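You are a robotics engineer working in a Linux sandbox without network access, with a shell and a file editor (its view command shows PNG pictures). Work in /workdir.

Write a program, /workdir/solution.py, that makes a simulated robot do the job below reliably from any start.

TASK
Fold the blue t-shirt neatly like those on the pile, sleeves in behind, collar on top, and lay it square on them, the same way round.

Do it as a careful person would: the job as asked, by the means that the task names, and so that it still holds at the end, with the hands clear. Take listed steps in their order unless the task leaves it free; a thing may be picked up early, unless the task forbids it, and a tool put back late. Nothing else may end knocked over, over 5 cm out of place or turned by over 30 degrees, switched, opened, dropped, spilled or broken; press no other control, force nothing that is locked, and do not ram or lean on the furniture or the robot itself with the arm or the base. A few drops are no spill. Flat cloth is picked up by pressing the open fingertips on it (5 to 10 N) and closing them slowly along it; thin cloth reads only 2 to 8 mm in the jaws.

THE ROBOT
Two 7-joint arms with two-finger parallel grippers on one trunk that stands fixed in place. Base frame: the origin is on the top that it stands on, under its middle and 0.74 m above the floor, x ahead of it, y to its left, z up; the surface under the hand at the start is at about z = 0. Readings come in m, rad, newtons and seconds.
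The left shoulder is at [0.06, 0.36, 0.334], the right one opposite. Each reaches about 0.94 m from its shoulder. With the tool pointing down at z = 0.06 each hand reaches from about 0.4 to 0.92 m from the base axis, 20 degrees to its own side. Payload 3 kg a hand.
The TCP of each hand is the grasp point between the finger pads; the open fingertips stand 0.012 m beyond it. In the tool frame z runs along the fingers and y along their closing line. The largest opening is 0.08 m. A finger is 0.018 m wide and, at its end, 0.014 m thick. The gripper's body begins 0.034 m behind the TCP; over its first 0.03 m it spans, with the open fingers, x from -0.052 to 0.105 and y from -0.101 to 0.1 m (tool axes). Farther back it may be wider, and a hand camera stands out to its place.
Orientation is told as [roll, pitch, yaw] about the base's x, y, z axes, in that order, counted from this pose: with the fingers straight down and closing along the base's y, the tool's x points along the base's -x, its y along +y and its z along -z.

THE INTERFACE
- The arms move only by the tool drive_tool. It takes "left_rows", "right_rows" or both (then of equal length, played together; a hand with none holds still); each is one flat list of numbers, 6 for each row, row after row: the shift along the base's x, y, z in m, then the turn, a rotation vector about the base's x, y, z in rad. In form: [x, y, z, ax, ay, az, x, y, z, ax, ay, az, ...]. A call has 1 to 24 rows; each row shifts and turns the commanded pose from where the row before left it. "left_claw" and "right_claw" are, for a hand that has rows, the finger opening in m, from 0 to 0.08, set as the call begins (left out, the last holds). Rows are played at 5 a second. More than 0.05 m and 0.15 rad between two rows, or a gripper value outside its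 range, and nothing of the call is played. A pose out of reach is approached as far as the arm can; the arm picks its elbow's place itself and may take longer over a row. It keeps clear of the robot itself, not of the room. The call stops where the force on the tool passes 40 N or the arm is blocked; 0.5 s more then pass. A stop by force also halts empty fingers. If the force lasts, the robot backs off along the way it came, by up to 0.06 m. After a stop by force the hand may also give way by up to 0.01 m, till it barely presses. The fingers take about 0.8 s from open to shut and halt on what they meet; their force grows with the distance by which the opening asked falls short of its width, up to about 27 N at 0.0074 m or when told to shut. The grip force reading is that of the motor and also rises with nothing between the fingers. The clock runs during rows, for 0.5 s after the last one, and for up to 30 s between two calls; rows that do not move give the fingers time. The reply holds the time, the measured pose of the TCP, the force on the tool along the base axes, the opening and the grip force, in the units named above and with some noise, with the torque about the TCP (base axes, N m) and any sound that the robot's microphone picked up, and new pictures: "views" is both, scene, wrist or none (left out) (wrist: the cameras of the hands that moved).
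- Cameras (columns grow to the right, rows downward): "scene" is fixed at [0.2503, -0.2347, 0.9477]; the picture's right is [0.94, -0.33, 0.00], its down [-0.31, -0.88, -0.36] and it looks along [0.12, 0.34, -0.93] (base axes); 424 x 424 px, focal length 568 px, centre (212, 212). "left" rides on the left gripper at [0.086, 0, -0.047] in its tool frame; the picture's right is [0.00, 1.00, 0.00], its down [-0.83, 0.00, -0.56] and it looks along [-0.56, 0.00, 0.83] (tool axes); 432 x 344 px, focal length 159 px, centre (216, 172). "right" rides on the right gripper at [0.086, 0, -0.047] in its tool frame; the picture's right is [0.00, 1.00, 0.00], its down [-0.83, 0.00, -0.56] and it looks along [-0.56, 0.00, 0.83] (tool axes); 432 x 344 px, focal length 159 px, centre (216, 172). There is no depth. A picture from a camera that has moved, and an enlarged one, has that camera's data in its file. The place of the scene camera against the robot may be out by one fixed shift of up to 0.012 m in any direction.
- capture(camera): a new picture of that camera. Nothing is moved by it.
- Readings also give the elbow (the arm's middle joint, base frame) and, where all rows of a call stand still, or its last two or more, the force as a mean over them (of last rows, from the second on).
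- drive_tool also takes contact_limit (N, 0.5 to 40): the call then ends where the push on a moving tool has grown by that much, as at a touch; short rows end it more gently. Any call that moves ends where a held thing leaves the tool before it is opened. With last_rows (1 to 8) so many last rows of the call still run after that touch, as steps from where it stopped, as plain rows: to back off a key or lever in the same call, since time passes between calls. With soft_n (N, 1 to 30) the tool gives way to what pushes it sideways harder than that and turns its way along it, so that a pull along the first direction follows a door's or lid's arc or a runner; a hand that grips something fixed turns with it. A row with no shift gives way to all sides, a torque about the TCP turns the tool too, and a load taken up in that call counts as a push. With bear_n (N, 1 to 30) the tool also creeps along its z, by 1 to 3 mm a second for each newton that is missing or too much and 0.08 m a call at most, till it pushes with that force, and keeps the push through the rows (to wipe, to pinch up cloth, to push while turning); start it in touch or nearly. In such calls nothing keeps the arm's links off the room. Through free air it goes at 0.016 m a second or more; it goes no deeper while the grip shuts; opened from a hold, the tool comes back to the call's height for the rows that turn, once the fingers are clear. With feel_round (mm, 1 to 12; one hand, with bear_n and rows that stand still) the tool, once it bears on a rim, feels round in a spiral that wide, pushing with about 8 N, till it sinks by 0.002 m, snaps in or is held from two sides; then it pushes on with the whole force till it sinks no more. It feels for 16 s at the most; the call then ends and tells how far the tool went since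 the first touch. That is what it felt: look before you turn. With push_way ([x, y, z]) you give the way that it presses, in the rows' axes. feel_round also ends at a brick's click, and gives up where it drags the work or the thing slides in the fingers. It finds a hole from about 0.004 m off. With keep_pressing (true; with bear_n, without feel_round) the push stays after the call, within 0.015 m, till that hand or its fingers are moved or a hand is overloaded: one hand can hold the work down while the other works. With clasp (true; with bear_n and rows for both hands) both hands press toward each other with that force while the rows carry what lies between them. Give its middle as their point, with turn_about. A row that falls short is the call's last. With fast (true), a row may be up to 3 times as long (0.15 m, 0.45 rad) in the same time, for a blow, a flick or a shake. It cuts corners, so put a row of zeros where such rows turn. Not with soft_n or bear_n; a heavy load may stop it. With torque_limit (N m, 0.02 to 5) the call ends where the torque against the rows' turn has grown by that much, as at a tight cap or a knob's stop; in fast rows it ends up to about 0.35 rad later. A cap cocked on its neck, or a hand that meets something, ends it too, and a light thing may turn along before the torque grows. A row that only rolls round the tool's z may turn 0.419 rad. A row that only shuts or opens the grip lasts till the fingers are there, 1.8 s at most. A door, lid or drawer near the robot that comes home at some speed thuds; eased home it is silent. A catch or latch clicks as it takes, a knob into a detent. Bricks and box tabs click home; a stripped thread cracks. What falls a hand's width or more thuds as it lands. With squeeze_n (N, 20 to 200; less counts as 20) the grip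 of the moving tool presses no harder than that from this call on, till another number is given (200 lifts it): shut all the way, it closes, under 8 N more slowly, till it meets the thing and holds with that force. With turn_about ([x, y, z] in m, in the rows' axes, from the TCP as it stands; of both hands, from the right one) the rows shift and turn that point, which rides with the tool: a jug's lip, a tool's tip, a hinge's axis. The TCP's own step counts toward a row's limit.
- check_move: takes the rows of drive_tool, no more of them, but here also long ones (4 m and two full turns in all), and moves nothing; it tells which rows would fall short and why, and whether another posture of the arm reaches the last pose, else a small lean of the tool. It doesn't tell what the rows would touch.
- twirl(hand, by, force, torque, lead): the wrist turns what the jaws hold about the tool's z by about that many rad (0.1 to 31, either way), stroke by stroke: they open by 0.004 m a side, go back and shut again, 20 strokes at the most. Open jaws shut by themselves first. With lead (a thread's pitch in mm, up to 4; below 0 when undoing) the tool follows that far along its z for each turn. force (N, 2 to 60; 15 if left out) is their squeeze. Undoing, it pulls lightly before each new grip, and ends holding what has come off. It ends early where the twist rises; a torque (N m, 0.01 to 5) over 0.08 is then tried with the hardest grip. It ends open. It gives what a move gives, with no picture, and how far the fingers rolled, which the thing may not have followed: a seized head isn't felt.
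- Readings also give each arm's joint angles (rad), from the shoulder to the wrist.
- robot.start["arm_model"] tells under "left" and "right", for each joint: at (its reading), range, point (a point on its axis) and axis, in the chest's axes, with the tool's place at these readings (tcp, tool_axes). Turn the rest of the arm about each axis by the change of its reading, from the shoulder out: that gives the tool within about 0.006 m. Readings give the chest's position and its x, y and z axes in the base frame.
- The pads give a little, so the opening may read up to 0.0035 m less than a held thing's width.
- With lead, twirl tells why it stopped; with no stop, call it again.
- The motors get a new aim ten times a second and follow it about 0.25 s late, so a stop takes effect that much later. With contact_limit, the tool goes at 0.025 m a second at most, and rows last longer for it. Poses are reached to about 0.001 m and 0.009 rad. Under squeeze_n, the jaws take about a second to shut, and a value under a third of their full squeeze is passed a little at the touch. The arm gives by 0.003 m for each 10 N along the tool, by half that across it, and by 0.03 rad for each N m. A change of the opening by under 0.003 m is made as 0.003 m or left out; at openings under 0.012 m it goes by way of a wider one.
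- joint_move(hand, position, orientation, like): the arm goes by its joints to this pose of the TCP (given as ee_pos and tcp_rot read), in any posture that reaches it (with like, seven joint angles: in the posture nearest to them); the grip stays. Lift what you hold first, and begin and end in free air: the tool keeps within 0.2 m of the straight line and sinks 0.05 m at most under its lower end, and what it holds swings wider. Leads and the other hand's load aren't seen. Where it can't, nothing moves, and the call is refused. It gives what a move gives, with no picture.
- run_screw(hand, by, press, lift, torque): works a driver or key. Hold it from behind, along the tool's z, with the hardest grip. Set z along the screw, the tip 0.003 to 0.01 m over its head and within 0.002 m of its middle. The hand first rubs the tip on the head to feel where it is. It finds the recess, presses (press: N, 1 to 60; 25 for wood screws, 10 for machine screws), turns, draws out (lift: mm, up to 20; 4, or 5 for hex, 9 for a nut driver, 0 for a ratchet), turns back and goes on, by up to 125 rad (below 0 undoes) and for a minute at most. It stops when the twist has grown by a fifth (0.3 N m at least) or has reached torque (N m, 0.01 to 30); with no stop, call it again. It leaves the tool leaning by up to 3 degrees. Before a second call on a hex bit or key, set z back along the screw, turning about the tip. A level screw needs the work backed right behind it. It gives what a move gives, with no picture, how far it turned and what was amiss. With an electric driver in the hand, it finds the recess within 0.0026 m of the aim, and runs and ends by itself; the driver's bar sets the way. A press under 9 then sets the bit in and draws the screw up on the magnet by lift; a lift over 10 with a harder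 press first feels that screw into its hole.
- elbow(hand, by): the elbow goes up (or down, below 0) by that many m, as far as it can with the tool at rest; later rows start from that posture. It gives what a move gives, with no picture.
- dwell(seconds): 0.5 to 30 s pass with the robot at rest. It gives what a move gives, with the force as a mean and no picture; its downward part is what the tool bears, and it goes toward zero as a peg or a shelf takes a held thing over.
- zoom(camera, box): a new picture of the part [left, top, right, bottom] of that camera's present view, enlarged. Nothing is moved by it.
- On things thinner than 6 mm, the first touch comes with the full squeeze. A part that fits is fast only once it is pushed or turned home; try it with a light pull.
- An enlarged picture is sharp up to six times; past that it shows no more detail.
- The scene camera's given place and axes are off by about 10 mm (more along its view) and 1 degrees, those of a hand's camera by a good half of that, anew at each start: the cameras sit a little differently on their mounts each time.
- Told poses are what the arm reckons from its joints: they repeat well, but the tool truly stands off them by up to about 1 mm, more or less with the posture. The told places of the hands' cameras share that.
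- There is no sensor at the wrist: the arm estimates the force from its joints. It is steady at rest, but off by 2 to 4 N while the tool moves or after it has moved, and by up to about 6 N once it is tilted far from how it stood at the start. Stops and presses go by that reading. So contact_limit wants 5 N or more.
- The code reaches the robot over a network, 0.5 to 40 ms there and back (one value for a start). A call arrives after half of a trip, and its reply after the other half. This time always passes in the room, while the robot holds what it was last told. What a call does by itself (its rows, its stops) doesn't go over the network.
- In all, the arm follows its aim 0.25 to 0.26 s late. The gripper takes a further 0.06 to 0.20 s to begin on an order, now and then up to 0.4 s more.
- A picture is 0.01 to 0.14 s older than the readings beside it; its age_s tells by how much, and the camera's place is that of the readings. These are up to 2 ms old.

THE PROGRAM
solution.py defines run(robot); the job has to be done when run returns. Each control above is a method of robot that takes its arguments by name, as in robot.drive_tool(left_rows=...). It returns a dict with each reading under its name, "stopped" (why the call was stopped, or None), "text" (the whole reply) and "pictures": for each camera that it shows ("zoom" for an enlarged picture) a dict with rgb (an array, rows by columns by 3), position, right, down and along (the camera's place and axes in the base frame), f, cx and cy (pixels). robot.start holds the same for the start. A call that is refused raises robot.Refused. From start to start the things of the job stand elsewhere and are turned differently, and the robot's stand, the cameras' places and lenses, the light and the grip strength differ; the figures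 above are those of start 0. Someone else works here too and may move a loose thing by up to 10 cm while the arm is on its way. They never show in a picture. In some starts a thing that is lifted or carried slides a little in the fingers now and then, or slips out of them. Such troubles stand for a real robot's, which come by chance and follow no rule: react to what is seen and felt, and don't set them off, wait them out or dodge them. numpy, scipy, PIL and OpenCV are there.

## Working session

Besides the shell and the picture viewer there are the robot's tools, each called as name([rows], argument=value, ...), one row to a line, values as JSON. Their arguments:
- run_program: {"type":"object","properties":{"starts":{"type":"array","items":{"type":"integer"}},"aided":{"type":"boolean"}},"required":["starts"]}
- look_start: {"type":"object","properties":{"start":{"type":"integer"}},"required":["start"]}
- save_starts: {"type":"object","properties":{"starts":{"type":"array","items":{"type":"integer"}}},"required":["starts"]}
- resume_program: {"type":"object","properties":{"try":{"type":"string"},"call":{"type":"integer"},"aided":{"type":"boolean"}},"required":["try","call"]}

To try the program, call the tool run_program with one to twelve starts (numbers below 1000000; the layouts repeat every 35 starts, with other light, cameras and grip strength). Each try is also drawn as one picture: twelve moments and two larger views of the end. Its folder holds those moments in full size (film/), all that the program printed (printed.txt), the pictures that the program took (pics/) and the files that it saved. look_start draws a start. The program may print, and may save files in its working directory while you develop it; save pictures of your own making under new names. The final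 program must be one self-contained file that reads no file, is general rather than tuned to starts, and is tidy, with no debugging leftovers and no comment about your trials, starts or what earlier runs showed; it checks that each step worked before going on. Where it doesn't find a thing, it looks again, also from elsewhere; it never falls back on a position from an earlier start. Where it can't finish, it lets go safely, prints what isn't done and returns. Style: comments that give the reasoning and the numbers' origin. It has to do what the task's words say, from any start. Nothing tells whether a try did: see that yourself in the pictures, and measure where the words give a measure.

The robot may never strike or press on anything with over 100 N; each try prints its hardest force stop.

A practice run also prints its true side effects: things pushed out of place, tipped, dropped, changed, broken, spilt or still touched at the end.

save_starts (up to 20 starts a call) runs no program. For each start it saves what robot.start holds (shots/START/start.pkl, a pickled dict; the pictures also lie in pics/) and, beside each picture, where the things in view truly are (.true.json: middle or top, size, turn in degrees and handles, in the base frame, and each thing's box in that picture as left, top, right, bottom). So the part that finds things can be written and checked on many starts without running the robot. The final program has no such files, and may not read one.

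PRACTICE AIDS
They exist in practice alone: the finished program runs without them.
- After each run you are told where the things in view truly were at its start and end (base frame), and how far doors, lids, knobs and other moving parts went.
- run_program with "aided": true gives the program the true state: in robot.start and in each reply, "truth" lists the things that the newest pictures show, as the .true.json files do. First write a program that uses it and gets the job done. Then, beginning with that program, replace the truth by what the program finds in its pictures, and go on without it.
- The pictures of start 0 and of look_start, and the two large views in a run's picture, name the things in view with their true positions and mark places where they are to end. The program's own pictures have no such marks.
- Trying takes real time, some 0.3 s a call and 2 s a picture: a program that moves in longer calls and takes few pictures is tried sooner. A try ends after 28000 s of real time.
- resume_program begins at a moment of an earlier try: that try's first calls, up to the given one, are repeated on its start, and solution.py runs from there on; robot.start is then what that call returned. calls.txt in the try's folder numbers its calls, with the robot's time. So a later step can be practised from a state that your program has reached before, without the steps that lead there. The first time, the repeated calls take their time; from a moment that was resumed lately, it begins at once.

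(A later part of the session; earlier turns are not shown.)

```bash
cd /workdir; cat src/e_job.py
```

```text
# ---------------------------------------------------------------- the job

PARK = {"left": way([0.45, 0.3, 0.4], -1.0, (0.0, 0.0)), "right": way([0.4, -0.55, 0.38], 0.3, (0.0, 0.0))}
LOOKOUTS = np.array([(0.5, 0.05), (0.45, 0.3), (0.45, -0.15)])     # from 0.6 m up, these see all that is in reach
# Further views of the pile (place, height, yaw). Yaws far apart tell the camera's error from the pile's place,
# and heights far apart tell its turn from its shift.
SIGHTINGS = (((0.38, 0.2), 0.5, -2.8), ((0.45, 0.3), 0.5, -1.4), ((0.55, 0.3), 0.32, 0.0), ((0.55, 0.4), 0.52, 0.0))
ROUNDS = 10                           # looks at the shirt, each with one step after it; four do when all goes well


class Job:
    def __init__(self, robot):
        self.robot = robot
        self.arms = Arms(robot)
        self.eye = Eye(self.arms)
        self.room = None
        self.misses = 0               # pinches in a row that caught nothing
        self.doubted = np.inf         # where the shirt lay when it last seemed to have moved
        self.done = Counter()         # how often each step was carried through

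    # ------------------------------------------------------------ looking

    def look_from(self, pose, region=None):
        """A picture from the left hand. The right one first goes out of its way, unless it holds the shirt."""
        arms = self.arms
        if not arms.holds("right") and distance(arms.position["right"], PARK["right"][:3]) > 0.02:
            arms.travel("right", PARK["right"])
        arms.travel("left", pose)
        return self.eye.picture(region=region)

    def survey(self):
        """Finds the table and the pile, and measures the camera's error on the pile's print. Returns the overview."""
        for lookout in LOOKOUTS:
            overview = self.look_from(self.eye.over(lookout, 0.6))
            pile = find_pile(View(overview, PILE_TOP), Table(View(overview)))
            if pile:
                break
        else:
            raise Trouble("the pile was not found")
        sightings = []
        for xy, height, yaw in ((lookout, 0.6, 0.0), *SIGHTINGS):
            # The fingers would cover a print that lies ahead of the camera, so the hand pitches with it.
            ahead = np.arctan2((pile.origin - xy) @ heading(yaw), height - PILE_TOP)
            pose = self.eye.over(xy, height, yaw, 0.6 - np.clip(ahead + 0.12, 0.0, 0.4))
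            picture = self.look_from(pose, square(pile.origin, 0.17, PILE_TOP))
            found = blobs(View(picture, PILE_TOP).arcs & (np.abs(pile.local(GRID)) < 0.09).all(-1), 0.0045)
            if found and area(found[0]) < 0.006:      # the whole print, 0.0052 m2, and nothing else
                sightings.append((picture, GRID[found[0]].mean(0)))
        if len(sightings) >= 3:
            self.eye.calibrate(sightings)
        overview, picture = (self.eye.corrected(p, self.eye.error) for p in (overview, picture))
        table = Table(View(overview))
        self.room = Room(table, find_pile(View(picture, PILE_TOP), table) or pile)
        log("pile", pile, self.room.pile, "table", table.far, np.degrees(bearing(table.out)), len(sightings))  # dev
        return overview

    def shirt_in(self, picture):
        """The largest piece of cloth beside the pile, or None."""
        room, camera = self.room, picture["position"]
        above = camera[:2] + (GRID - camera[:2]) * (1 - PILE_TOP / camera[2])     # the pile hides the table behind it
        free = (np.minimum(room.off_pile(GRID), room.off_pile(above)) > 0.012) & (room.table.beyond(GRID) < 0.04)
        view = View(picture)
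        found = blobs(opened(view.cloth & free, 0.003), 0.01)
        return Shirt(view, found[0]) if found else None

    def look_at(self, xy, half=0.31, height=0.52):
        picture = self.look_from(self.eye.facing(xy, height), square(xy, half))
        keep("look", picture)  # dev
        return self.shirt_in(picture)

    def find_shirt(self, xy):
        """The shirt, in the middle of a picture. It is looked for where it is expected, then all over the table."""
        lookouts = list(LOOKOUTS)
        for _ in range(3):
            shirt = None if xy is None else self.look_at(xy)
            if shirt and distance(shirt.middle, xy) < 0.08:
                break
            while lookouts and not shirt:
                shirt = self.shirt_in(self.look_from(self.eye.over(lookouts.pop(0), 0.6)))
            if not shirt:
                break
            xy = shirt.middle
        return shirt

    def look_at_pile(self, z):
        middle = self.room.pile.origin
        picture = self.look_from(self.eye.facing(middle, 0.52), square(middle, 0.27, z))
        keep("pile" if z == PILE_TOP else "end", picture)  # dev
        return View(picture, z)

    def has_moved(self, shirt, hand, place):
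        """Whether a hand that hovers over a place sees bare table well inside the shirt's outline."""
        picture = self.eye.picture(hand)
        keep("over" + hand[0], picture)  # dev
        plain = ~grown(~shirt.mask | shirt.arcs, 0.02)
        return area(View(picture).bare & plain & (distance(GRID, place) < 0.06)) > 0.002

    # ------------------------------------------------------------ handling

    def check_hold(self, hands=HANDS):
        for hand in hands:
            if not self.arms.holds(hand):
                raise Trouble(f"the {hand} hand holds no cloth")

    def pinch(self, shirt, places, yaws, opening, low=0.014, over=0.16, splay=0.0):
        """Presses the open fingertips on the cloth and shuts them along it.

        They touch the table with the TCP at 0.013 m, so `low` gives some 5 N on two layers. The hands come down
        straight from the height `over`, and in ever shorter rows, as the arm stops late."""
        arms = self.arms
        mark(places.values())  # dev
        out, aside = {h: np.zeros(2) for h in places}, 0.0
        if len(places) == 2:          # hands that end close together come in from their own sides
            line = places["left"] - places["right"]
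            out, aside = {h: SIDE[h] * unit(line) for h in HANDS}, max(0.17 - np.linalg.norm(line) / 2, 0.0)
        tilts = {h: level_jaws(h, places[h], yaws[h], wrist_toward(splay * out[h])) for h in places}
        arms.go({h: [way(at(places[h] + aside * out[h], 0.3), yaws[h], tilts[h]),
                     way(at(places[h], over)), way(at(places[h], 0.07))] for h in places}, step=0.09, claw=opening)
        if distance(shirt.middle, self.doubted) > 0.015 and any([self.has_moved(shirt, h, places[h]) for h in places]):
            self.doubted = shirt.middle
            raise Trouble("the shirt has moved")
        # A leaning finger touches with its corner, 0.009 m off its middle. After a miss it presses harder.
        lows = {h: low + 0.009 * np.linalg.norm(tilts[h]) - 0.0008 * min(self.misses, 2) for h in places}
        with suppress(Stopped):
            arms.go({h: [way(at(places[h], lows[h] + up)) for up in (0.022, 0.01, 0.005, 0.002, 0.0)] for h in places})
        for _ in range(3):            # a stop by force halts the fingers, and eases the push
            with suppress(Stopped):
                arms.set_jaws(0.0, places)
                break
        self.misses = 0 if all(map(arms.holds, places)) else self.misses + 1
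        self.check_hold(places)

    def lift(self, height, spread=0.0, shift=0.0):
        """Raises both hands, each by `spread` away from the other and both by `shift` along the table."""
        held, apart = self.arms.position, unit(self.arms.span())
        self.arms.go({h: [way(at(held[h][:2] + SIDE[h] * spread * apart + shift, height))] for h in HANDS})
        self.check_hold()

    def stretch(self, span, pull):
        """Draws the hands apart to that span, or till the cloth pulls with `pull` newtons more."""
        arms = self.arms
        more = at((span / 2 - arms.half_span()) * unit(arms.span()), 0.0)
        with suppress(Stopped):
            arms.go({h: [way(arms.position[h] + SIDE[h] * more)] for h in HANDS}, step=0.02, contact_limit=pull)
        self.check_hold()

    def beside(self, hand, frame, half, along, height, forward=0.0, splay=0.0):
        """One hand's waypoint on a path side by side, with its wrist leaning forward and outward by these angles.

        Next to the pile the hand is tipped away from it, and then raised till it clears table and pile by 0.012 m."""
        s = SIDE[hand]
        place = frame(along, s * half)
        away = unit(place - self.room.pile.origin) * (self.room.off_pile(place) > 0.03)
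        for tip in (0.0, 0.1, 0.2, 0.3):
            waypoint = way(at(place, height), wrist_yaw(hand, place, frame.angle - s * QUARTER),
                           wrist_toward(forward * frame.along + s * splay * frame.across + tip * away))
            points = underside(hand, waypoint)
            over_pile = self.room.off_pile(points) < 0.012
            if not (over_pile & (points[:, 2] < PILE_TOP + 0.012)).any():
                break
        waypoint[2] += max(np.max(0.012 + PILE_TOP * over_pile - points[:, 2]), 0.0)
        return waypoint

    def abreast(self, frame, half, profile, step=0.045):
        """The hands go side by side, `half` off the frame's line, through points (along, height[, forward, splay]).

        On the way to the first point they circle their common middle, so that they keep their distance."""
        arms = self.arms
        paths = {h: [self.beside(h, frame, half, *point) for point in profile] for h in HANDS}
        angle = frame.angle + wrap(bearing(arms.span()) - QUARTER - frame.angle)
        begin = np.r_[(arms.position["left"] + arms.position["right"]) / 2, angle, arms.half_span()]
        end = np.r_[frame(profile[0][0]), profile[0][1], frame.angle, half]
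        for h in HANDS:
            arc = []
            for part in np.linspace(0, 1, 2 + int(abs(frame.angle - angle) / 0.35))[1:-1]:
                x, y, z, turned, reach = begin + part * (end - begin)
                arc.append(self.beside(h, Frame((x, y), turned), reach, 0.0, z, *profile[0][2:]))
                arc[-1][3] = arms.yaw[h] + part * (paths[h][0][3] - arms.yaw[h])
            paths[h] = arc + paths[h]
        arms.go(paths, step, slack=0.04)
        self.check_hold()

    def let_go(self, onward, opening=0.03):
        """Opens the jaws. The cloth's end stands upright in them, so they leave onward and stroke it down."""
        arms = self.arms
        snap(self, "laid")  # dev
        arms.set_jaws(opening)
        snap(self, "open")  # dev
        with suppress(Trouble):
            arms.go({h: [way(arms.position[h] + at(onward, 0.008))] for h in HANDS}, within=0.05)
        apart = max(0.13 - arms.half_span(), 0.0) * unit(arms.span())
        arms.go({h: [way(arms.position[h] + 0.05 * UP), way(at(arms.position[h][:2] + SIDE[h] * apart, 0.25))]
                 for h in HANDS}, step=0.06, within=0.05)

    def put_down(self):
        """Sets down on the free table whatever the hands still hold, opens them and raises them."""
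        arms = self.arms
        held = [h for h in HANDS if arms.holds(h)]
        if held and max(arms.position[h][2] for h in held) > 0.06:
            middle = np.mean([arms.position[h][:2] for h in held], 0)
            frame = self.room.for_spreading()
            with suppress(Trouble):
                for hand in set(HANDS) - set(held):
                    arms.go({hand: [way(at(arms.position[hand], 0.3))]}, claw=0.08, within=0.1)
                    arms.travel(hand, PARK[hand])
                arms.go({h: [way(at(arms.position[h][:2] - middle + frame(a), z)) for a, z in ((0, 0.4), (0.14, 0.07))]
                         for h in held}, within=0.1)
        with suppress(Trouble):
            arms.set_jaws(0.04)
            arms.go({h: [way(at(arms.position[h][:2], max(arms.position[h][2], 0.25)))] for h in HANDS}, within=0.1)

    # ------------------------------------------------------------ the steps
    #
    # Each tells where it left the shirt. Cloth is laid the same way in all of them: once its lower edge touches,
    # the hands go on by as much as they come down, so that it is neither dragged nor heaped up.

    def spread(self, shirt):
        """Takes the heap by its two ends, lets it fall open between the hands and lays it down, lower edge first."""
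        arms = self.arms
        frame = self.room.for_spreading()
        tips = {h: self.room.clear(shirt.inside(tip, 0.023)) for h, tip in shirt.far_tips().items()}
        yaws = yaws_for(tips)
        yaws["left"] += 0.85          # this end is a broad corner: the jaws close along its diagonal
        self.pinch(shirt, tips, yaws, 0.048, low=0.0148, over=0.2)
        self.lift(0.22, 0.012, 0.3 * (frame(0.05) - (tips["left"] + tips["right"]) / 2))
        self.abreast(frame, max(arms.half_span(), 0.15), [(-0.02, 0.43)], step=0.05)
        self.stretch(0.44, 10.0)      # the sleeves' span, less what is in the jaws
        # The hem hangs 0.33 m below the sleeves. The shoulders tip over toward the robot and stay folded.
        self.abreast(frame, arms.half_span(), [(-0.075, 0.37), (-0.04, 0.29), (0.15, 0.115), (0.245, 0.03)], step=0.05)
        self.let_go(0.015 * frame.along, 0.035)
        return frame(0.14)

    def lay_flat(self, shirt):
        """Takes the hem by its corners and draws the shirt out away from the robot, which turns it over."""
        arms = self.arms
        corners = shirt.near_hem()
        hem = Frame(corners["right"], bearing(corners["left"] - corners["right"]) - QUARTER)
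        # Cloth above the line between the hands flops over, so the jaws close along the corners' diagonals,
        # as near to the edge as they still catch both layers.
        places = {h: corners[h] + 0.007 * hem.along - 0.012 * SIDE[h] * hem.across for h in HANDS}
        yaws = {h: wrist_yaw(h, places[h], hem.angle - SIDE[h] * QUARTER / 2) for h in HANDS}
        frame = self.room.for_laying_flat()
        log("hem", hem, distance(corners["left"], corners["right"]), "flat", frame)  # dev
        self.pinch(shirt, places, yaws, 0.033)
        half = HALF_WIDTH - 0.005
        self.lift(0.05, half - arms.half_span(), 0.02 * hem.along)
        self.lift(0.2, 0.0, 0.08 * hem.along)
        snap(self, "lift")  # dev
        log("pull", arms.pull().round(1))  # dev
        # A corner that was tucked in makes the hem shorter, and a hem that is pulled hard rolls up:
        # the hands give way, by 1.2 mm each for a newton, till some 2.5 N are left.
        half -= 0.0012 * np.clip(arms.pull() - 2.5, 0.0, 8.0)
        # From 0.5 m the shirt hangs free. At the end the fingers point back, along the cloth, and lay the hem flat.
        self.abreast(frame, half, [(0.05, 0.5), (-0.035, 0.48), (-0.02, 0.43),
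                                   (LENGTH - 0.105, 0.09, 0.275), (LENGTH - 0.04, 0.03, 0.55)])
        self.let_go(0.035 * frame.along)
        return frame(0.2)

    def draw_in(self, hem):
        """The right hand pulls the shoulder till this point of the hem is on free table. Returns the line to it."""
        arms = self.arms
        shoulder = arms.position["right"][:2]
        drawn = self.room.for_drawing_in(shoulder, hem)
        line = Frame(drawn, bearing(hem - drawn))
        raised = way(at(shoulder + 0.3 * (drawn - shoulder), max(arms.position["right"][2], 0.035)), tilt=(0.0, 0.0))
        arms.go({"right": [raised, way(at(drawn, 0.045), wrist_yaw("right", drawn, line.angle))]},
                step=0.03, within=0.06)
        return line

    def take_hem(self, line, flap, inset, least):
        """The left hand looks at the hem and pinches it, `flap` from its right corner and `inset` from its edge."""
        arms = self.arms
        for draws_left in (2, 1, 0):
            self.check_hold(["right"])
            shirt = self.look_at(line(0.33), 0.19, 0.42)
            _S["tag"] = _save("flat2", _S["look"])  # dev
            if not shirt:
                raise Trouble("the hem does not show")
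            place = shirt.hem_point(line, flap)(-inset)
            log("span", round(distance(place, arms.position["right"][:2]), 3), "flap", flap, "off", self.room.off_pile(place).round(3), self.room.table.beyond(place).round(3))  # dev
            if self.room.is_free(place) or not draws_left:
                break
            line = self.draw_in(place)
        places = {"left": self.room.clear(place), "right": arms.position["right"][:2]}
        self.pinch(shirt, {"left": places["left"]}, yaws_for(places), 0.05, low=0.0135)
        if arms.opening["left"] < least:
            raise Trouble("only one layer of the hem is caught")
        arms.go({"left": [way(at(places["left"], 0.05))]})
        self.check_hold()

    def take_fold_line(self, shirt):
        """The right hand pinches the shoulder and draws the shirt in, then the left one pinches the hem.

        Tells how long the cloth is between them."""
        arms = self.arms
        shoulder, down = shirt.shoulder_point()
        places = {"right": shoulder, "left": shoulder + (LENGTH - down - 0.03) * shirt.chest.along}
        # At a second go the right side may be folded in already; then its edge is the fold line.
        folded = self.done[self.fold_sides] and shirt.chest.local(shirt.corner(shirt.chest, 1, -1))[1] > -0.11
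        flap = 0.008 if folded else HALF_WIDTH - FOLD + 0.005
        arms.travel("left", PARK["left"])
        self.pinch(shirt, {"right": shoulder}, yaws_for(places), 0.04)
        line = self.draw_in(places["left"])
        # Front and back may end 2 cm apart, and both must be in the jaws: then these read over 2.6 mm.
        for inset, least in ((0.035, 0.0026), (0.05, 0.0026), (0.06, 0.0)):
            with suppress(Trouble):
                self.take_hem(Frame(arms.position["right"][:2], line.angle), flap, inset, least)
                return LENGTH - down - inset
            log("TROUBLE hem")  # dev
            arms.set_jaws(0.05, ["left"])
            arms.go({"left": [way(at(arms.position["left"][:2], 0.3))]}, within=0.1)
        raise Trouble("the hem could not be pinched")

    def fold_sides(self, shirt):
        """Hangs the shirt from the line of its right fold, so that the right side drops behind. Laid down
        left edge first, out and back again, it comes to lie on both its sides."""
        arms = self.arms
        frame = self.room.for_strip()
        span = self.take_fold_line(shirt)
        apart = unit(arms.span())
        self.lift(0.15, 0.003, 0.03 * (apart + left_of(apart)))
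        # The sweep ends on the right fold. The left sleeve's tip hangs 0.32 m below the hands; it touches near there
        # and is drawn out till the left fold's line is on the table, a strip's width from the end.
        sweep = Frame(frame(0.2 - span / 2, -FOLD), frame.angle - QUARTER)
        width = 0.175
        self.abreast(sweep, arms.half_span(), [(0.16 - width, 0.38)])
        self.stretch(span + 0.01, 6.0)
        log("strip at", frame, "half", round(arms.half_span(), 3))  # dev
        snap(self, "hang")  # dev
        out = [(0.15 - width, 0.33), (-0.023 - width, width - 0.002)]
        # The way back is low, so that the right side, which hangs down, touches early and trails under the shirt.
        back = [(0.025 - width, 0.115, 0.15), (-0.11, 0.065, 0.4), (-0.07, 0.045, 0.4), (0.0, 0.033, 0.3)]
        self.abreast(sweep, arms.half_span(), out + back, step=0.035)
        self.let_go(0.015 * sweep.along, 0.025)
        return frame.origin

    def way_onto_pile(self, half, splay):
        """The points through which the doubled strip, 0.22 m long, is laid on the pile from its collar's end.

        While it hangs, the hands roll outward as far as the arms have room for: that turns the folded-in sides
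        toward the middle and keeps the sleeves from swinging out."""
        arms, pile = self.arms, self.room.pile
        for roll in (0.7, 0.52, splay):
            descent = [(-0.12, PILE_TOP + 0.25, 0.0, roll), (-0.12, PILE_TOP + 0.215, 0.0, roll),
                       (-0.045, PILE_TOP + 0.155, 0.0, roll)]
            pairs = [{h: self.beside(h, pile, half, *point) for h in HANDS} for point in descent]
            for pair in pairs:
                lean_together(pair)
            if "would meet" not in arms.foresee({h: [pair[h] for pair in pairs] for h in HANDS}):
                break
        log("roll", roll)  # dev
        # The fold reaches 0.026 m past the TCP, to the pile's end. Where the right arm is too short for that,
        # the hands stay upright and let go from higher up.
        for height, tilt in [(0.03, 0.4)] + [(h, 0.0) for h in np.arange(0.03, 0.1, 0.01)]:
            along, z = PILE_SIZE[0] / 2 - 0.026 - 0.6 * (height - 0.03), PILE_TOP + height
            last = self.beside("right", pile, half, along, z, tilt, splay)
            if "stretched" not in arms.foresee({"right": [last]}):
                break
        # The cloth leaves the hand at the fingertips, 0.013 m past the TCP, and at full stretch these point ahead.
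        along -= 0.013 * orientation("right", last).apply(-UP)[:2] @ pile.along
        log("last", along, z, tilt)  # dev
        return descent + [(along - 0.035, z + 0.03, tilt / 2, splay), (along, z, tilt, splay)]

    def stack(self, shirt):
        """Hangs the strip from its middle, so that the lower half drops behind, and lays it onto the pile."""
        pile = self.room.pile
        strip, _ = shirt.strip()
        log("strip", strip, "print", strip.local(shirt.chest.origin), "pile", pile)  # dev
        # Each hand pinches in the middle of a folded-in side, and wide enough to catch that too. So close together,
        # the grippers must splay. The collar's half is a little the longer one, so that it covers the hem.
        half, splay = 0.048, 0.33
        places = {h: strip(PILE_SIZE[0] - 0.003, s * (half - 0.001)) for h, s in SIDE.items()}
        self.pinch(shirt, places, yaws_for(places), 0.06, splay=splay)
        self.lift(0.08)
        self.lift(PILE_TOP + 0.27, 0.001)
        self.abreast(pile, half, [(-0.12, PILE_TOP + 0.26, 0.0, splay)], step=0.04)
        half += 0.002
        profile = self.way_onto_pile(half, splay)
        self.abreast(pile, half, profile[:1], step=0.03)
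        snap(self, "hang")  # dev
        self.abreast(pile, half, profile[1:], step=0.03)
        with suppress(Trouble):
            self.let_go(0.02 * pile.along)
        return None

    # ------------------------------------------------------------ deciding

    def next_step(self, shirt):
        if shirt.is_laid_out():
            return self.stack if shirt.is_strip() or self.done[self.fold_sides] >= 2 else self.fold_sides
        return self.lay_flat if shirt.near_hem() else self.spread

    def flaws(self):
        """What is amiss with the shirt on the pile. The print of a folded one lies 0.01 m past its middle."""
        pile = self.room.pile
        view = self.look_at_pile(PILE_TOP + 0.012)
        found = blobs(opened(view.cloth & (self.room.off_pile(GRID) < 0.1), 0.003), 0.02)
        top = Shirt(view, found[0]) if found else None
        if not top or not top.chest:
            return ["its front does not show on the pile"]
        out = (np.abs(pile.local(top.border)) - PILE_SIZE / 2).max()
        along, across = pile.local(top.chest.origin)
        log("end out", out.round(3), "print", round(along, 3), round(across, 3), np.degrees(top.chest.angle - pile.angle).round())  # dev
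        checks = ((out > 0.018, f"it sticks out over the pile by {out:.3f} m"),     # 0.015 m and the blurred rim
                  (max(abs(along - 0.01), abs(across)) > 0.025, "it lies off the pile's middle"),
                  (abs(wrap(top.chest.angle - pile.angle)) > 0.2, "it lies askew"))
        return [flaw for amiss, flaw in checks if amiss]

    def do(self):
        """Looks at the shirt and takes it one step further, till it lies on the pile. Tells what is amiss then."""
        shirt = self.shirt_in(self.survey())
        place = shirt.middle if shirt else None
        for _ in range(ROUNDS):
            shirt = self.find_shirt(place)
            if not shirt:
                return ["the shirt was not found"]
            step = self.next_step(shirt)
            stage(step.__name__)  # dev
            try:
                place = step(shirt)
                self.done[step] += 1
            except (Trouble, self.robot.Refused) as trouble:
                print(f"{step.__name__}: {trouble}; looking again")
                log("TROUBLE", trouble); snap(self, "trouble")  # dev
                self.put_down()
                place = shirt.middle
            if place is None:
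                return self.flaws()
            # The pile is loose too: it may have been moved meanwhile.
            self.room.pile = find_pile(self.look_at_pile(PILE_TOP), self.room.table) or self.room.pile
        return ["the shirt is not folded"]


def run(robot):
    job = Job(robot)
    try:
        amiss = job.do()
    except (Trouble, robot.Refused) as trouble:
        amiss = [str(trouble)]
        with suppress(robot.Refused):
            job.put_down()
    last_look(job)  # dev
    with suppress(Trouble, robot.Refused):
        for hand in ("right", "left"):
            job.arms.travel(hand, PARK[hand])
    print("Not done: " + "; ".join(amiss) if amiss else "The shirt lies folded on the pile.")
```

```bash
cd /workdir; cat src/c_vision.py src/d_plan.py
```

```text
# ---------------------------------------------------------------- pictures

CELL = 0.002                          # side of a cell of the table's map (m)
GRID = np.stack(np.meshgrid(np.arange(-0.1, 0.95, CELL), np.arange(-0.8, 0.8, CELL), indexing="ij"), -1)


def project(picture, points):
    """The pixels (columns, rows) at which a picture shows these points."""
    rays = points - picture["position"]
    depth = np.maximum(rays @ picture["along"], 1e-6)
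    return (picture["cx"] + picture["f"] * (rays @ picture["right"]) / depth - 0.5,
            picture["cy"] + picture["f"] * (rays @ picture["down"]) / depth - 0.5)


def sample(layer, xy):
    """The values of a map at places on the table."""
    cells = np.moveaxis((xy - GRID[0, 0]) / CELL, -1, 0)
    return ndimage.map_coordinates(layer.astype(np.float32), cells, order=1, mode="nearest")


def disc(radius):
    n = 2 * int(round(radius / CELL)) + 1
    return cv2.getStructuringElement(cv2.MORPH_ELLIPSE, (n, n))


def opened(mask, radius):
    return cv2.morphologyEx(mask.astype(np.uint8), cv2.MORPH_OPEN, disc(radius)) > 0


def grown(mask, radius):
    return cv2.dilate(mask.astype(np.uint8), disc(radius)) > 0


def blobs(mask, least_area):
    """The connected parts of a mask, the largest first."""
    labels, count = ndimage.label(mask)
    areas = np.bincount(labels.ravel(), minlength=count + 1) * CELL ** 2
    return [labels == k for k in np.argsort(-areas) if k and areas[k] >= least_area]


def area(mask):
    return mask.sum() * CELL ** 2


def outline(mask):
    """A blob's border as points on the table, anticlockwise, a cell or so apart."""
    contours, _ = cv2.findContours(mask.astype(np.uint8), cv2.RETR_EXTERNAL, cv2.CHAIN_APPROX_NONE)
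    points = GRID[0, 0] + max(contours, key=len)[:, 0, ::-1] * CELL
    return points if cv2.contourArea(points.astype(np.float32), oriented=True) > 0 else points[::-1]


class View:
    """A picture laid onto the level plane at height z, and what its colours show: cloth, print and bare wood."""

    def __init__(self, picture, z=0.004):
        u, v = project(picture, np.dstack([GRID, np.full(GRID.shape[:2], z)]))
        rows, columns = picture["rgb"].shape[:2]
        self.seen = (u >= 0) & (u <= columns - 1) & (v >= 0) & (v <= rows - 1)
        self.rgb = cv2.remap(picture["rgb"].astype(np.float32), u.astype(np.float32), v.astype(np.float32),
                             cv2.INTER_LINEAR, borderMode=cv2.BORDER_REPLICATE)
        r, g, b = np.moveaxis(cv2.GaussianBlur(self.rgb, (0, 0), 0.7), -1, 0)
        # Blue against red reads 0.15 to 0.45 on the cloth, in light and shadow alike, and below -0.08 on
        # wood and floor. The grey robot and the cloth's blurred rim both read about 0, so such a
        # reading counts only right beside true blue.
        blueness = (b - r) / (b + r + 8)
        room = self.seen & (np.linalg.norm(GRID - MAST, axis=-1) > 0.075) & (GRID[..., 0] > 0.02)
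        sure = opened(room & (blueness > 0.11) & (b > 0.9 * g), 0.002)
        blue = room & grown(sure, 0.006) & (blueness > -0.03)
        # Colour ratios are taken against the cloth's own, which cancels the camera's cast.
        ratios = np.log((np.dstack([g, g, r]) + 4) / (np.dstack([r, b, b]) + 4))
        ratios -= np.median(ratios[sure], 0) if sure.any() else 0.0
        # The print's red and yellow arcs are the warm band, 0.03 m wide, round its green one. The floor is
        # just as warm, and the band may reach a folded edge: so only bays and holes in the blue count.
        warm = ndimage.binary_fill_holes(~opened(~blue, 0.03)) & (ratios[..., 2] > 0.6)
        green = opened(room & (ratios[..., 0] > 0.02) & (ratios[..., 1] > 0.17), 0.002)
        self.arcs = ndimage.binary_propagation(warm & grown(green, 0.008), mask=warm & grown(green, 0.034))
        self.bare = self.seen & (blueness < -0.05)
        self.cloth = ndimage.binary_fill_holes(blue | grown(self.arcs | green & grown(self.arcs, 0.02), 0.002))


class Table:
    """The table's far and right edges: the lines where the bright wood ends."""

    def __init__(self, view):
        bright = np.log(cv2.GaussianBlur(view.rgb[..., 1], (0, 0), 1.5) + 10)

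        def step(normal, distances, stretch):
            """How much brighter it is just inside than just outside of each line."""
            points = distances[:, None, None] * normal + stretch[None, :, None] * left_of(normal)
            rise = sample(bright, points - 0.008 * normal) - sample(bright, points + 0.008 * normal)
            return (np.clip(rise, -0.5, 0.5) * sample(view.seen, points)).mean(1)

        # All lines within reach are tried for the far edge; the right one is square to it, or out of sight.
        distances, stretch = np.arange(0.3, 0.85, 0.004), np.arange(-0.35, 0.55, 0.01)
        angles = np.radians(np.arange(-70, 70.1, 1.0))
        steps = np.array([step(heading(a), distances, stretch) for a in angles])
        steps = ndimage.uniform_filter1d(steps, 3, axis=1)
        i, j = np.unravel_index(steps.argmax(), steps.shape)
        self.out, self.far = heading(angles[i]), distances[j]
        sides = step(-left_of(self.out), distances, np.arange(self.far - 0.25, self.far, 0.01))
        self.right = distances[sides.argmax()] if sides.max() > 0.2 else distances[-1]

    def beyond(self, xy):
        """How far a place lies off the table (below 0: on it)."""
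        xy = np.asarray(xy)
        return np.maximum(xy @ self.out - self.far, -xy @ left_of(self.out) - self.right)


def rectangle(mask):
    """The smallest rectangle round a blob: a frame in its middle along its longer side, and its size."""
    middle, size, degrees = cv2.minAreaRect(outline(mask).astype(np.float32))
    longer = int(size[1] > size[0])
    return Frame(middle, np.radians(degrees) + longer * QUARTER), np.array([size[longer], size[1 - longer]]) + CELL


def find_pile(view, table):
    """The folded shirts: a frame in their middle that points from the collar to the fold, or None.

    They are the blue rectangle of a folded shirt's size with the print on it; the print lies toward the fold."""
    best = None
    for blob in blobs(opened(view.cloth & (table.beyond(GRID) < 0.04), 0.012), 0.025):
        frame, size = rectangle(blob)
        arc = blob & view.arcs
        misfit = np.abs(size - PILE_SIZE).max()
        if misfit < 0.04 and area(blob) > 0.8 * size.prod() and area(arc) > 0.001:
            if frame.local(GRID[arc].mean(0))[0] < 0:
                frame = Frame(frame.origin, wrap(frame.angle + np.pi))
            # The collar's two thin points are lost in the mask, so the middle is counted from the fold.
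            frame = Frame(frame((size[0] - PILE_SIZE[0]) / 2), frame.angle)
            if best is None or misfit < best[0]:
                best = (misfit, frame)


class Eye:
    """The left hand's camera, looking straight down. Its told place and axes are some 5 mm and half
    a degree out, which would miss a corner; a few views of one landmark measure that error."""

    def __init__(self, arms):
        self.arms = arms
        self.error = np.zeros(6)      # a turn and a shift in the camera's own axes

    @staticmethod
    def over(xy, height, yaw=0.0, pitch=0.6):
        """The waypoint that puts the camera there. It looks 0.6 rad off the fingers: at that pitch, straight down."""
        tilt = wrist_toward(pitch * heading(yaw))
        position = at(xy, height) - turned_by(yaw, tilt).apply(TOOL_DOWN @ CAMERA_AT)
        return way(position, yaw, tilt)

    def facing(self, xy, height):
        """A waypoint within easy reach that has the place in the middle of what the fingers leave of the picture."""
        out = xy - SHOULDER["left"]
        radius = np.clip(np.linalg.norm(out), 0.33, 0.53)
        return self.over(SHOULDER["left"] + radius * unit(out), height, bearing(out),
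                         0.33 - np.arctan2(np.linalg.norm(out) - radius, height))

    @staticmethod
    def corrected(picture, error):
        axes = np.stack([picture[key] for key in ("right", "down", "along")], 1)
        true_axes = axes @ Rotation.from_rotvec(error[:3]).as_matrix()
        return dict(picture, position=picture["position"] + axes @ error[3:],
                    right=true_axes[:, 0], down=true_axes[:, 1], along=true_axes[:, 2])

    def picture(self, hand="left", region=None):
        """A picture, enlarged on the points of `region` if these are given."""
        robot = self.arms.robot
        if region is None:
            picture = robot.capture(camera=hand)["pictures"][hand]
        else:
            lens = robot.start["pictures"][hand]
            tool = self.arms.rotation[hand].as_matrix() @ TOOL_DOWN
            axes = tool @ CAMERA_AXES
            u, v = project(dict(lens, position=self.arms.position[hand] + tool @ CAMERA_AT,
                                right=axes[:, 0], down=axes[:, 1], along=axes[:, 2]), region)
            rows, columns = lens["rgb"].shape[:2]
            box = np.clip([u.min(), v.min(), u.max(), v.max()],
                          [0, 0, 40, 40], [columns - 40, rows - 40, columns, rows])
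            picture = robot.zoom(camera=hand, box=[int(b) for b in box])["pictures"]["zoom"]
        picture = {key: np.asarray(value) if isinstance(value, list) else value for key, value in picture.items()}
        return self.corrected(picture, self.error) if hand == "left" else picture

    def calibrate(self, sightings):
        """Sightings are pairs of a picture and the place where it shows the same point of the pile's top."""
        pixels = [project(picture, at(xy, PILE_TOP)) for picture, xy in sightings]

        def misfit(x):
            seen = [np.subtract(project(self.corrected(picture, x[:6]), at(x[6:], PILE_TOP)), pixel) / picture["f"]
                    for (picture, _), pixel in zip(sightings, pixels)]
            # A sighting is good to 0.001 rad; the mount to 0.01 rad and 0.005 m.
            return np.r_[np.ravel(seen) / 0.001, x[:3] / 0.01, x[3:6] / 0.005]

        guess = np.r_[np.zeros(6), np.median([xy for _, xy in sightings], 0)]
        fit = least_squares(misfit, guess, loss="soft_l1", x_scale=0.01)
        self.error = fit.x[:6]
        log("calibration", fit.x.round(4))  # dev


def chest_of(arcs):
    """A frame on the print that points to the hem, or None: the arcs are widest across the shirt and open downward."""
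    found = blobs(arcs, 0.0035)     # the whole print covers 0.005 m2
    if not found:
        return None
    points = GRID[found[0]]
    middle = points.mean(0)
    frame = Frame(middle, bearing(np.linalg.svd(points - middle, full_matrices=False)[2][1]))
    a, b = frame.local(points).T
    return frame if np.mean(a * b ** 2) > 0 else Frame(middle, wrap(frame.angle + np.pi))


class Shirt:
    """The shirt as one view shows it, and the places on it that the steps need."""

    def __init__(self, view, mask):
        self.mask, self.arcs = mask, mask & view.arcs
        self.cells, self.border = GRID[mask], outline(mask)
        self.middle = self.cells.mean(0)
        self.chest = chest_of(self.arcs)

    def inside(self, tip, radius):
        """The middle of the cloth near a point of its border."""
        return self.cells[distance(self.cells, tip) < radius].mean(0)

    def far_tips(self):
        """The two corners at a heap's ends. Of pairs about equally far apart, that farther from the mast wins."""
        points = self.border
        outermost = points[(points @ heading(np.radians(np.arange(360)))).argmax(0)]
        turn = (distance(points[:, None], outermost[None]) < 0.006).sum(1)     # the degrees that the hull turns there
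        near = distance(points[:, None], points[None]) < 0.012
        corners = points[(turn >= min(20, np.median(turn[turn > 0]) * 4)) & (turn == (near * turn).max(1))]
        if len(corners) < 2:
            corners = outermost
        room = distance(corners, MAST)
        merit = distance(corners[:, None], corners[None]) + 0.25 * (room[:, None] + room[None])
        ends = corners[list(np.unravel_index(merit.argmax(), merit.shape))]
        return dict(zip(HANDS, ends[np.argsort(-ends[:, 1])]))

    def corner(self, frame, end, side):
        """The corner at one end (+1, -1) of a frame and on one side of it."""
        a, b = (frame.local(self.border) * [end, side]).T
        return self.border[np.argmax(np.where(a > a.max() - 0.09, a + b, -np.inf))]

    def near_hem(self):
        """The hem's corners where it faces the robot, or None: a straight edge nearly as long as the shirt is wide."""
        for angle in np.radians([0, 25, -25]):
            corners = {hand: self.corner(Frame(self.middle, angle), -1, SIDE[hand]) for hand in HANDS}
            line = corners["left"] - corners["right"]
            edge = corners["right"] + np.linspace(0.1, 0.9, 17)[:, None] * line
            gaps = distance(edge[:, None], self.border[None]).min(1)
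            if abs(np.linalg.norm(line) - 2 * HALF_WIDTH + 0.007) < 0.03 and gaps.max() < 0.025:
                return corners
        return None

    def is_laid_out(self):
        """Whether it lies face up at its full length, with the hem away from the robot."""
        if self.chest is None or not -1.0 < self.chest.angle < 1.9:
            return False
        a = self.chest.local(self.cells)[:, 0]
        return -0.15 < a.min() < -0.08 and a.max() > 0.24      # the print is 0.12 m below the collar

    def collar(self):
        """A frame at the top of the collar that points to the hem.

        It is counted from the collar's right point; where the two points do not show, from the print."""
        a, b = self.chest.local(self.border).T
        left, right = (self.border[np.argmin(np.where(np.abs(s * b - 0.055) < 0.045, a, np.inf))] for s in (1, -1))
        frame = Frame(right + HALF_COLLAR * unit(left - right), bearing(left - right) - QUARTER)
        if abs(distance(left, right) - 2 * HALF_COLLAR) < 0.025 and abs(wrap(frame.angle - self.chest.angle)) < 0.4:
            return frame
        return Frame(self.chest(a.min()), self.chest.angle)

    def shoulder_point(self):
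        """Where to pinch the shoulder on the right fold's line, and how far that is below the top of the collar."""
        collar = self.collar()
        a, b = collar.local(self.cells).T
        side = max(-FOLD, b[(a > 0.03) & (a < 0.07)].min() + 0.008)     # the edge, if it is folded there already
        down = a[np.abs(b - side) < 0.004].min() + 0.025                # both fingers well on the sloping shoulder
        return collar(down, side), down

    def hem_point(self, lying, flap):
        """A frame on the hem, `flap` from its right corner, pointing off the shirt.

        A corner that is tucked in, or hangs over the table's edge, lies where hem and side would meet."""
        seen = Frame(self.corner(lying, 1, -1), lying.angle)
        a, b = seen.local(self.cells).T
        steps = np.arange(0.045, 0.115, 0.01)
        hem = [a[np.abs(b - k) < 0.002].max(initial=-1.0) for k in steps]
        side = [b[np.abs(a + k) < 0.002].min(initial=1.0) for k in steps]
        if np.abs(hem + side).max() > 0.1:
            raise Trouble("the hem does not show")
        hem, side = np.polyfit(steps, hem, 1), np.polyfit(-steps, side, 1)
        hidden = np.clip(np.polyval(side, hem[1]) / (1 - side[0] * hem[0]), -0.045, 0.0)
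        edge = Frame(seen(np.polyval(hem, hidden), hidden), seen.angle - np.arctan(hem[0]))
        return Frame(edge(0.0, flap), edge.angle)

    def strip(self):
        """With the sides folded in: a frame at the top of the collar along the middle line, and the two edges
        as seen from it, every 2 cm. A sleeve's tip that peeps out does not shift the line."""
        frame = self.chest
        for _ in range(2):
            a, b = frame.local(self.cells).T
            along = np.arange(a.min() + 0.04, a.max() - 0.05, 0.02)
            edges = np.array([np.percentile(b[np.abs(a - k) < 0.005], [0, 100]) for k in along])
            smooth = ndimage.grey_opening(edges * [-1, 1], size=(5, 1), mode="nearest") * [-1, 1]
            slope, offset = np.polyfit(along, smooth.mean(1), 1)
            frame = Frame(frame(a.min(), offset + slope * a.min()), frame.angle + slope)
        return frame, edges - (offset + slope * along)[:, None]

    def is_strip(self):
        """Whether the sides are folded in, to the pile's width or a little less, with the print about in the middle."""
        frame, edges = self.strip()
        outward = edges * [-1, 1]
        return (0.055 < outward.min() and 0.072 < np.median(outward) and outward.max() < PILE_SIZE[1] / 2 + 0.008
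                and abs(frame.local(self.chest.origin)[1]) < 0.03)


# ---------------------------------------------------------------- where to work

FINGER_ROOM = 0.068                   # from the pile: 0.02 m of board, 0.04 m of open finger, and the error of sight


def excess(v):
    """The cost of overstepping a limit by v metres, with a mild wish for 5 cm to spare."""
    return np.maximum(v, 0) ** 2 + 0.02 * np.maximum(v + 0.05, 0) ** 2


class Room:
    """The free part of the table, and the search for a place on it for each step.

    The table has barely room for the shirt beside the pile, so each place is the best compromise: the cost adds up
    how far cloth and hands would overstep their limits at the points that the step passes."""

    ORIGINS = np.stack(np.meshgrid(np.arange(0.13, 0.5, 0.01), np.arange(-0.3, 0.15, 0.01)), -1).reshape(-1, 2)

    def __init__(self, table, pile):
        self.table, self.pile = table, pile

    def off_pile(self, xy):
        """How far a place is from the pile (below 0: on it)."""
        out = np.abs(self.pile.local(xy)) - PILE_SIZE / 2
        return np.linalg.norm(np.maximum(out, 0), axis=-1) + np.minimum(out.max(-1), 0)

    def clear(self, xy):
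        """The place, moved as far as it takes to keep the fingers on the table and off the pile's board."""
        xy = xy - max(xy @ self.table.out - self.table.far + 0.02, 0.0) * self.table.out
        nearest = self.pile(*np.clip(self.pile.local(xy), -PILE_SIZE / 2, PILE_SIZE / 2))
        return xy + max(FINGER_ROOM - distance(xy, nearest), 0.0) * unit(xy - nearest)

    def is_free(self, xy):
        """Whether open fingers have bare table under them there."""
        return self.off_pile(xy) > FINGER_ROOM and self.table.beyond(xy) < -0.03

    def cloth(self, xy):
        """The cost of cloth lying there. The board under the pile shows 2 cm all round."""
        cost = excess(self.table.beyond(xy) + 0.005) + excess(0.025 - self.off_pile(xy))
        return cost + sum(excess(0.11 - distance(xy, foot)) for foot in (MAST, *SHOULDER.values()))

    def patch(self, frame, start, end, half):
        """The mean cost of a rectangle of cloth."""
        points = [frame(a, b) for a in np.linspace(start, end, 4) for b in np.linspace(-half, half, 4)]
        return np.mean([self.cloth(xy) for xy in points], 0)

    def hand(self, hand, xy, nearest=0.17, farthest=0.745):
        """The cost of a hand passing there; it can lean to come that near to its shoulder."""
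        radius = distance(xy, SHOULDER[hand])
        across = np.minimum(0.2 - xy[..., 0], -SIDE[hand] * xy[..., 1])     # the forearm must clear the mast
        return 3 * (excess(nearest - radius) + excess(radius - farthest) + excess(0.18 - distance(xy, MAST))
                    + excess(0.3 - distance(xy, SHOULDER[OTHER[hand]])) + excess(across))

    def pinch(self, hand, xy):
        """The cost of a pinch there: the tool is upright, so it reaches less far, and the fingers need bare table."""
        footing = excess(self.table.beyond(xy) + 0.04) + excess(FINGER_ROOM + 0.007 - self.off_pile(xy))
        return self.hand(hand, xy, 0.225, 0.72) + 3 * footing

    def best(self, cost, angles, liked):
        """The least cost and its frame (angles in degrees). `cost` gets a frame that stands for all origins at once."""
        found = []
        for angle in np.radians(angles):
            costs = cost(Frame(self.ORIGINS, angle)) + 3e-4 * (angle - np.radians(liked)) ** 2
            found.append((costs.min(), Frame(self.ORIGINS[costs.argmin()], angle)))
        return min(found, key=lambda pair: pair[0])

    def for_spreading(self):
        """The middle of the hem, pointing the way that the hands go on laying."""
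        def cost(f):
            total = 4 * self.patch(f, 0.0, 0.12, 0.17) + 2 * self.patch(f, 0.12, 0.27, 0.2)
            for hand, s in SIDE.items():
                total += self.pinch(hand, f(0.0, s * 0.16))
                total += self.hand(hand, f(-0.06, s * 0.217)) + self.hand(hand, f(0.25, s * 0.217))
            return total
        return self.best(cost, range(-30, 31, 5), 0)[1]

    def at_hem(self, frame):
        """The cost of pinching the hem where a frame stands that points off the shirt; its corner is to show too."""
        return self.pinch("left", frame(0.0)) + 2 * excess(self.table.beyond(frame(0.02, -0.075)))

    def for_laying_flat(self):
        """The top of the collar, pointing to the hem.

        Where the table is short, the hem may end on the pile or over the edge, to be drawn back later."""
        def cost(f, drawn):
            total = self.pinch("right", f(0.05, -FOLD)) + 6 * self.patch(f, 0.0, 0.22, HALF_WIDTH)
            total += 3 * excess(0.155 - distance(f(0.0), MAST)) + 0.3 * self.patch(f, 0.22, LENGTH, HALF_WIDTH)
            total += self.hand("right", f(0.05 - drawn, -FOLD), 0.23) + 0.1 * drawn ** 2
            total += self.at_hem(Frame(f(LENGTH - 0.02 - drawn, -FOLD), f.angle))
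            for hand, s in SIDE.items():
                total += self.hand(hand, f(0.0, s * 0.15)) + self.hand(hand, f(LENGTH - 0.03, s * 0.15))
                total += 0.5 * self.cloth(f(0.15, s * 0.22))
            return total
        found = [self.best(lambda f: cost(f, drawn), range(-15, 46, 5), 0) for drawn in (0.0, 0.04, 0.08, 0.12)]
        return min(found, key=lambda pair: pair[0])[1]

    def for_drawing_in(self, shoulder, hem):
        """Where to pull the shoulder so that the hem, which trails behind it, comes onto free table."""
        steps = np.arange(-0.2, 0.011, 0.01)
        span = distance(shoulder, hem)

        def cost(place):
            line = Frame(place, bearing(hem - place))
            trailing = Frame(line(min(span, distance(place, hem))), line.angle)
            return self.hand("right", place, 0.23) + 2 * self.at_hem(trailing) + 0.1 * distance(place, shoulder) ** 2
        return min((shoulder + [x, y] for x in steps for y in steps), key=cost)

    def for_strip(self):
        """The middle of the shirt with its sides folded in, pointing from the collar to the hem."""
        def cost(f):
            total = self.pinch("left", f(0.0, 0.07)) + self.pinch("right", f(0.0, -0.07))
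            # With the hands close, the left wrist must keep from under the right forearm.
            forearm, wrist = (f(0.0, b) - SHOULDER["right"] for b in (-0.115, 0.115))
            aside = (forearm[:, 0] * wrist[:, 1] - forearm[:, 1] * wrist[:, 0]) / distance(forearm, 0.0)
            total += 3 * excess(0.13 - aside)
            total += 40 * self.patch(f, -0.225, 0.225, 0.1)
            for hand, s in SIDE.items():
                total += self.hand(hand, f(s * 0.2, 0.11), 0.21) + self.hand(hand, f(s * 0.2, -FOLD), 0.21)
                total += excess(0.06 - self.off_pile(f(s * 0.2, -FOLD)))
            return total
        return self.best(cost, range(0, 96, 5), 20)[1]
```

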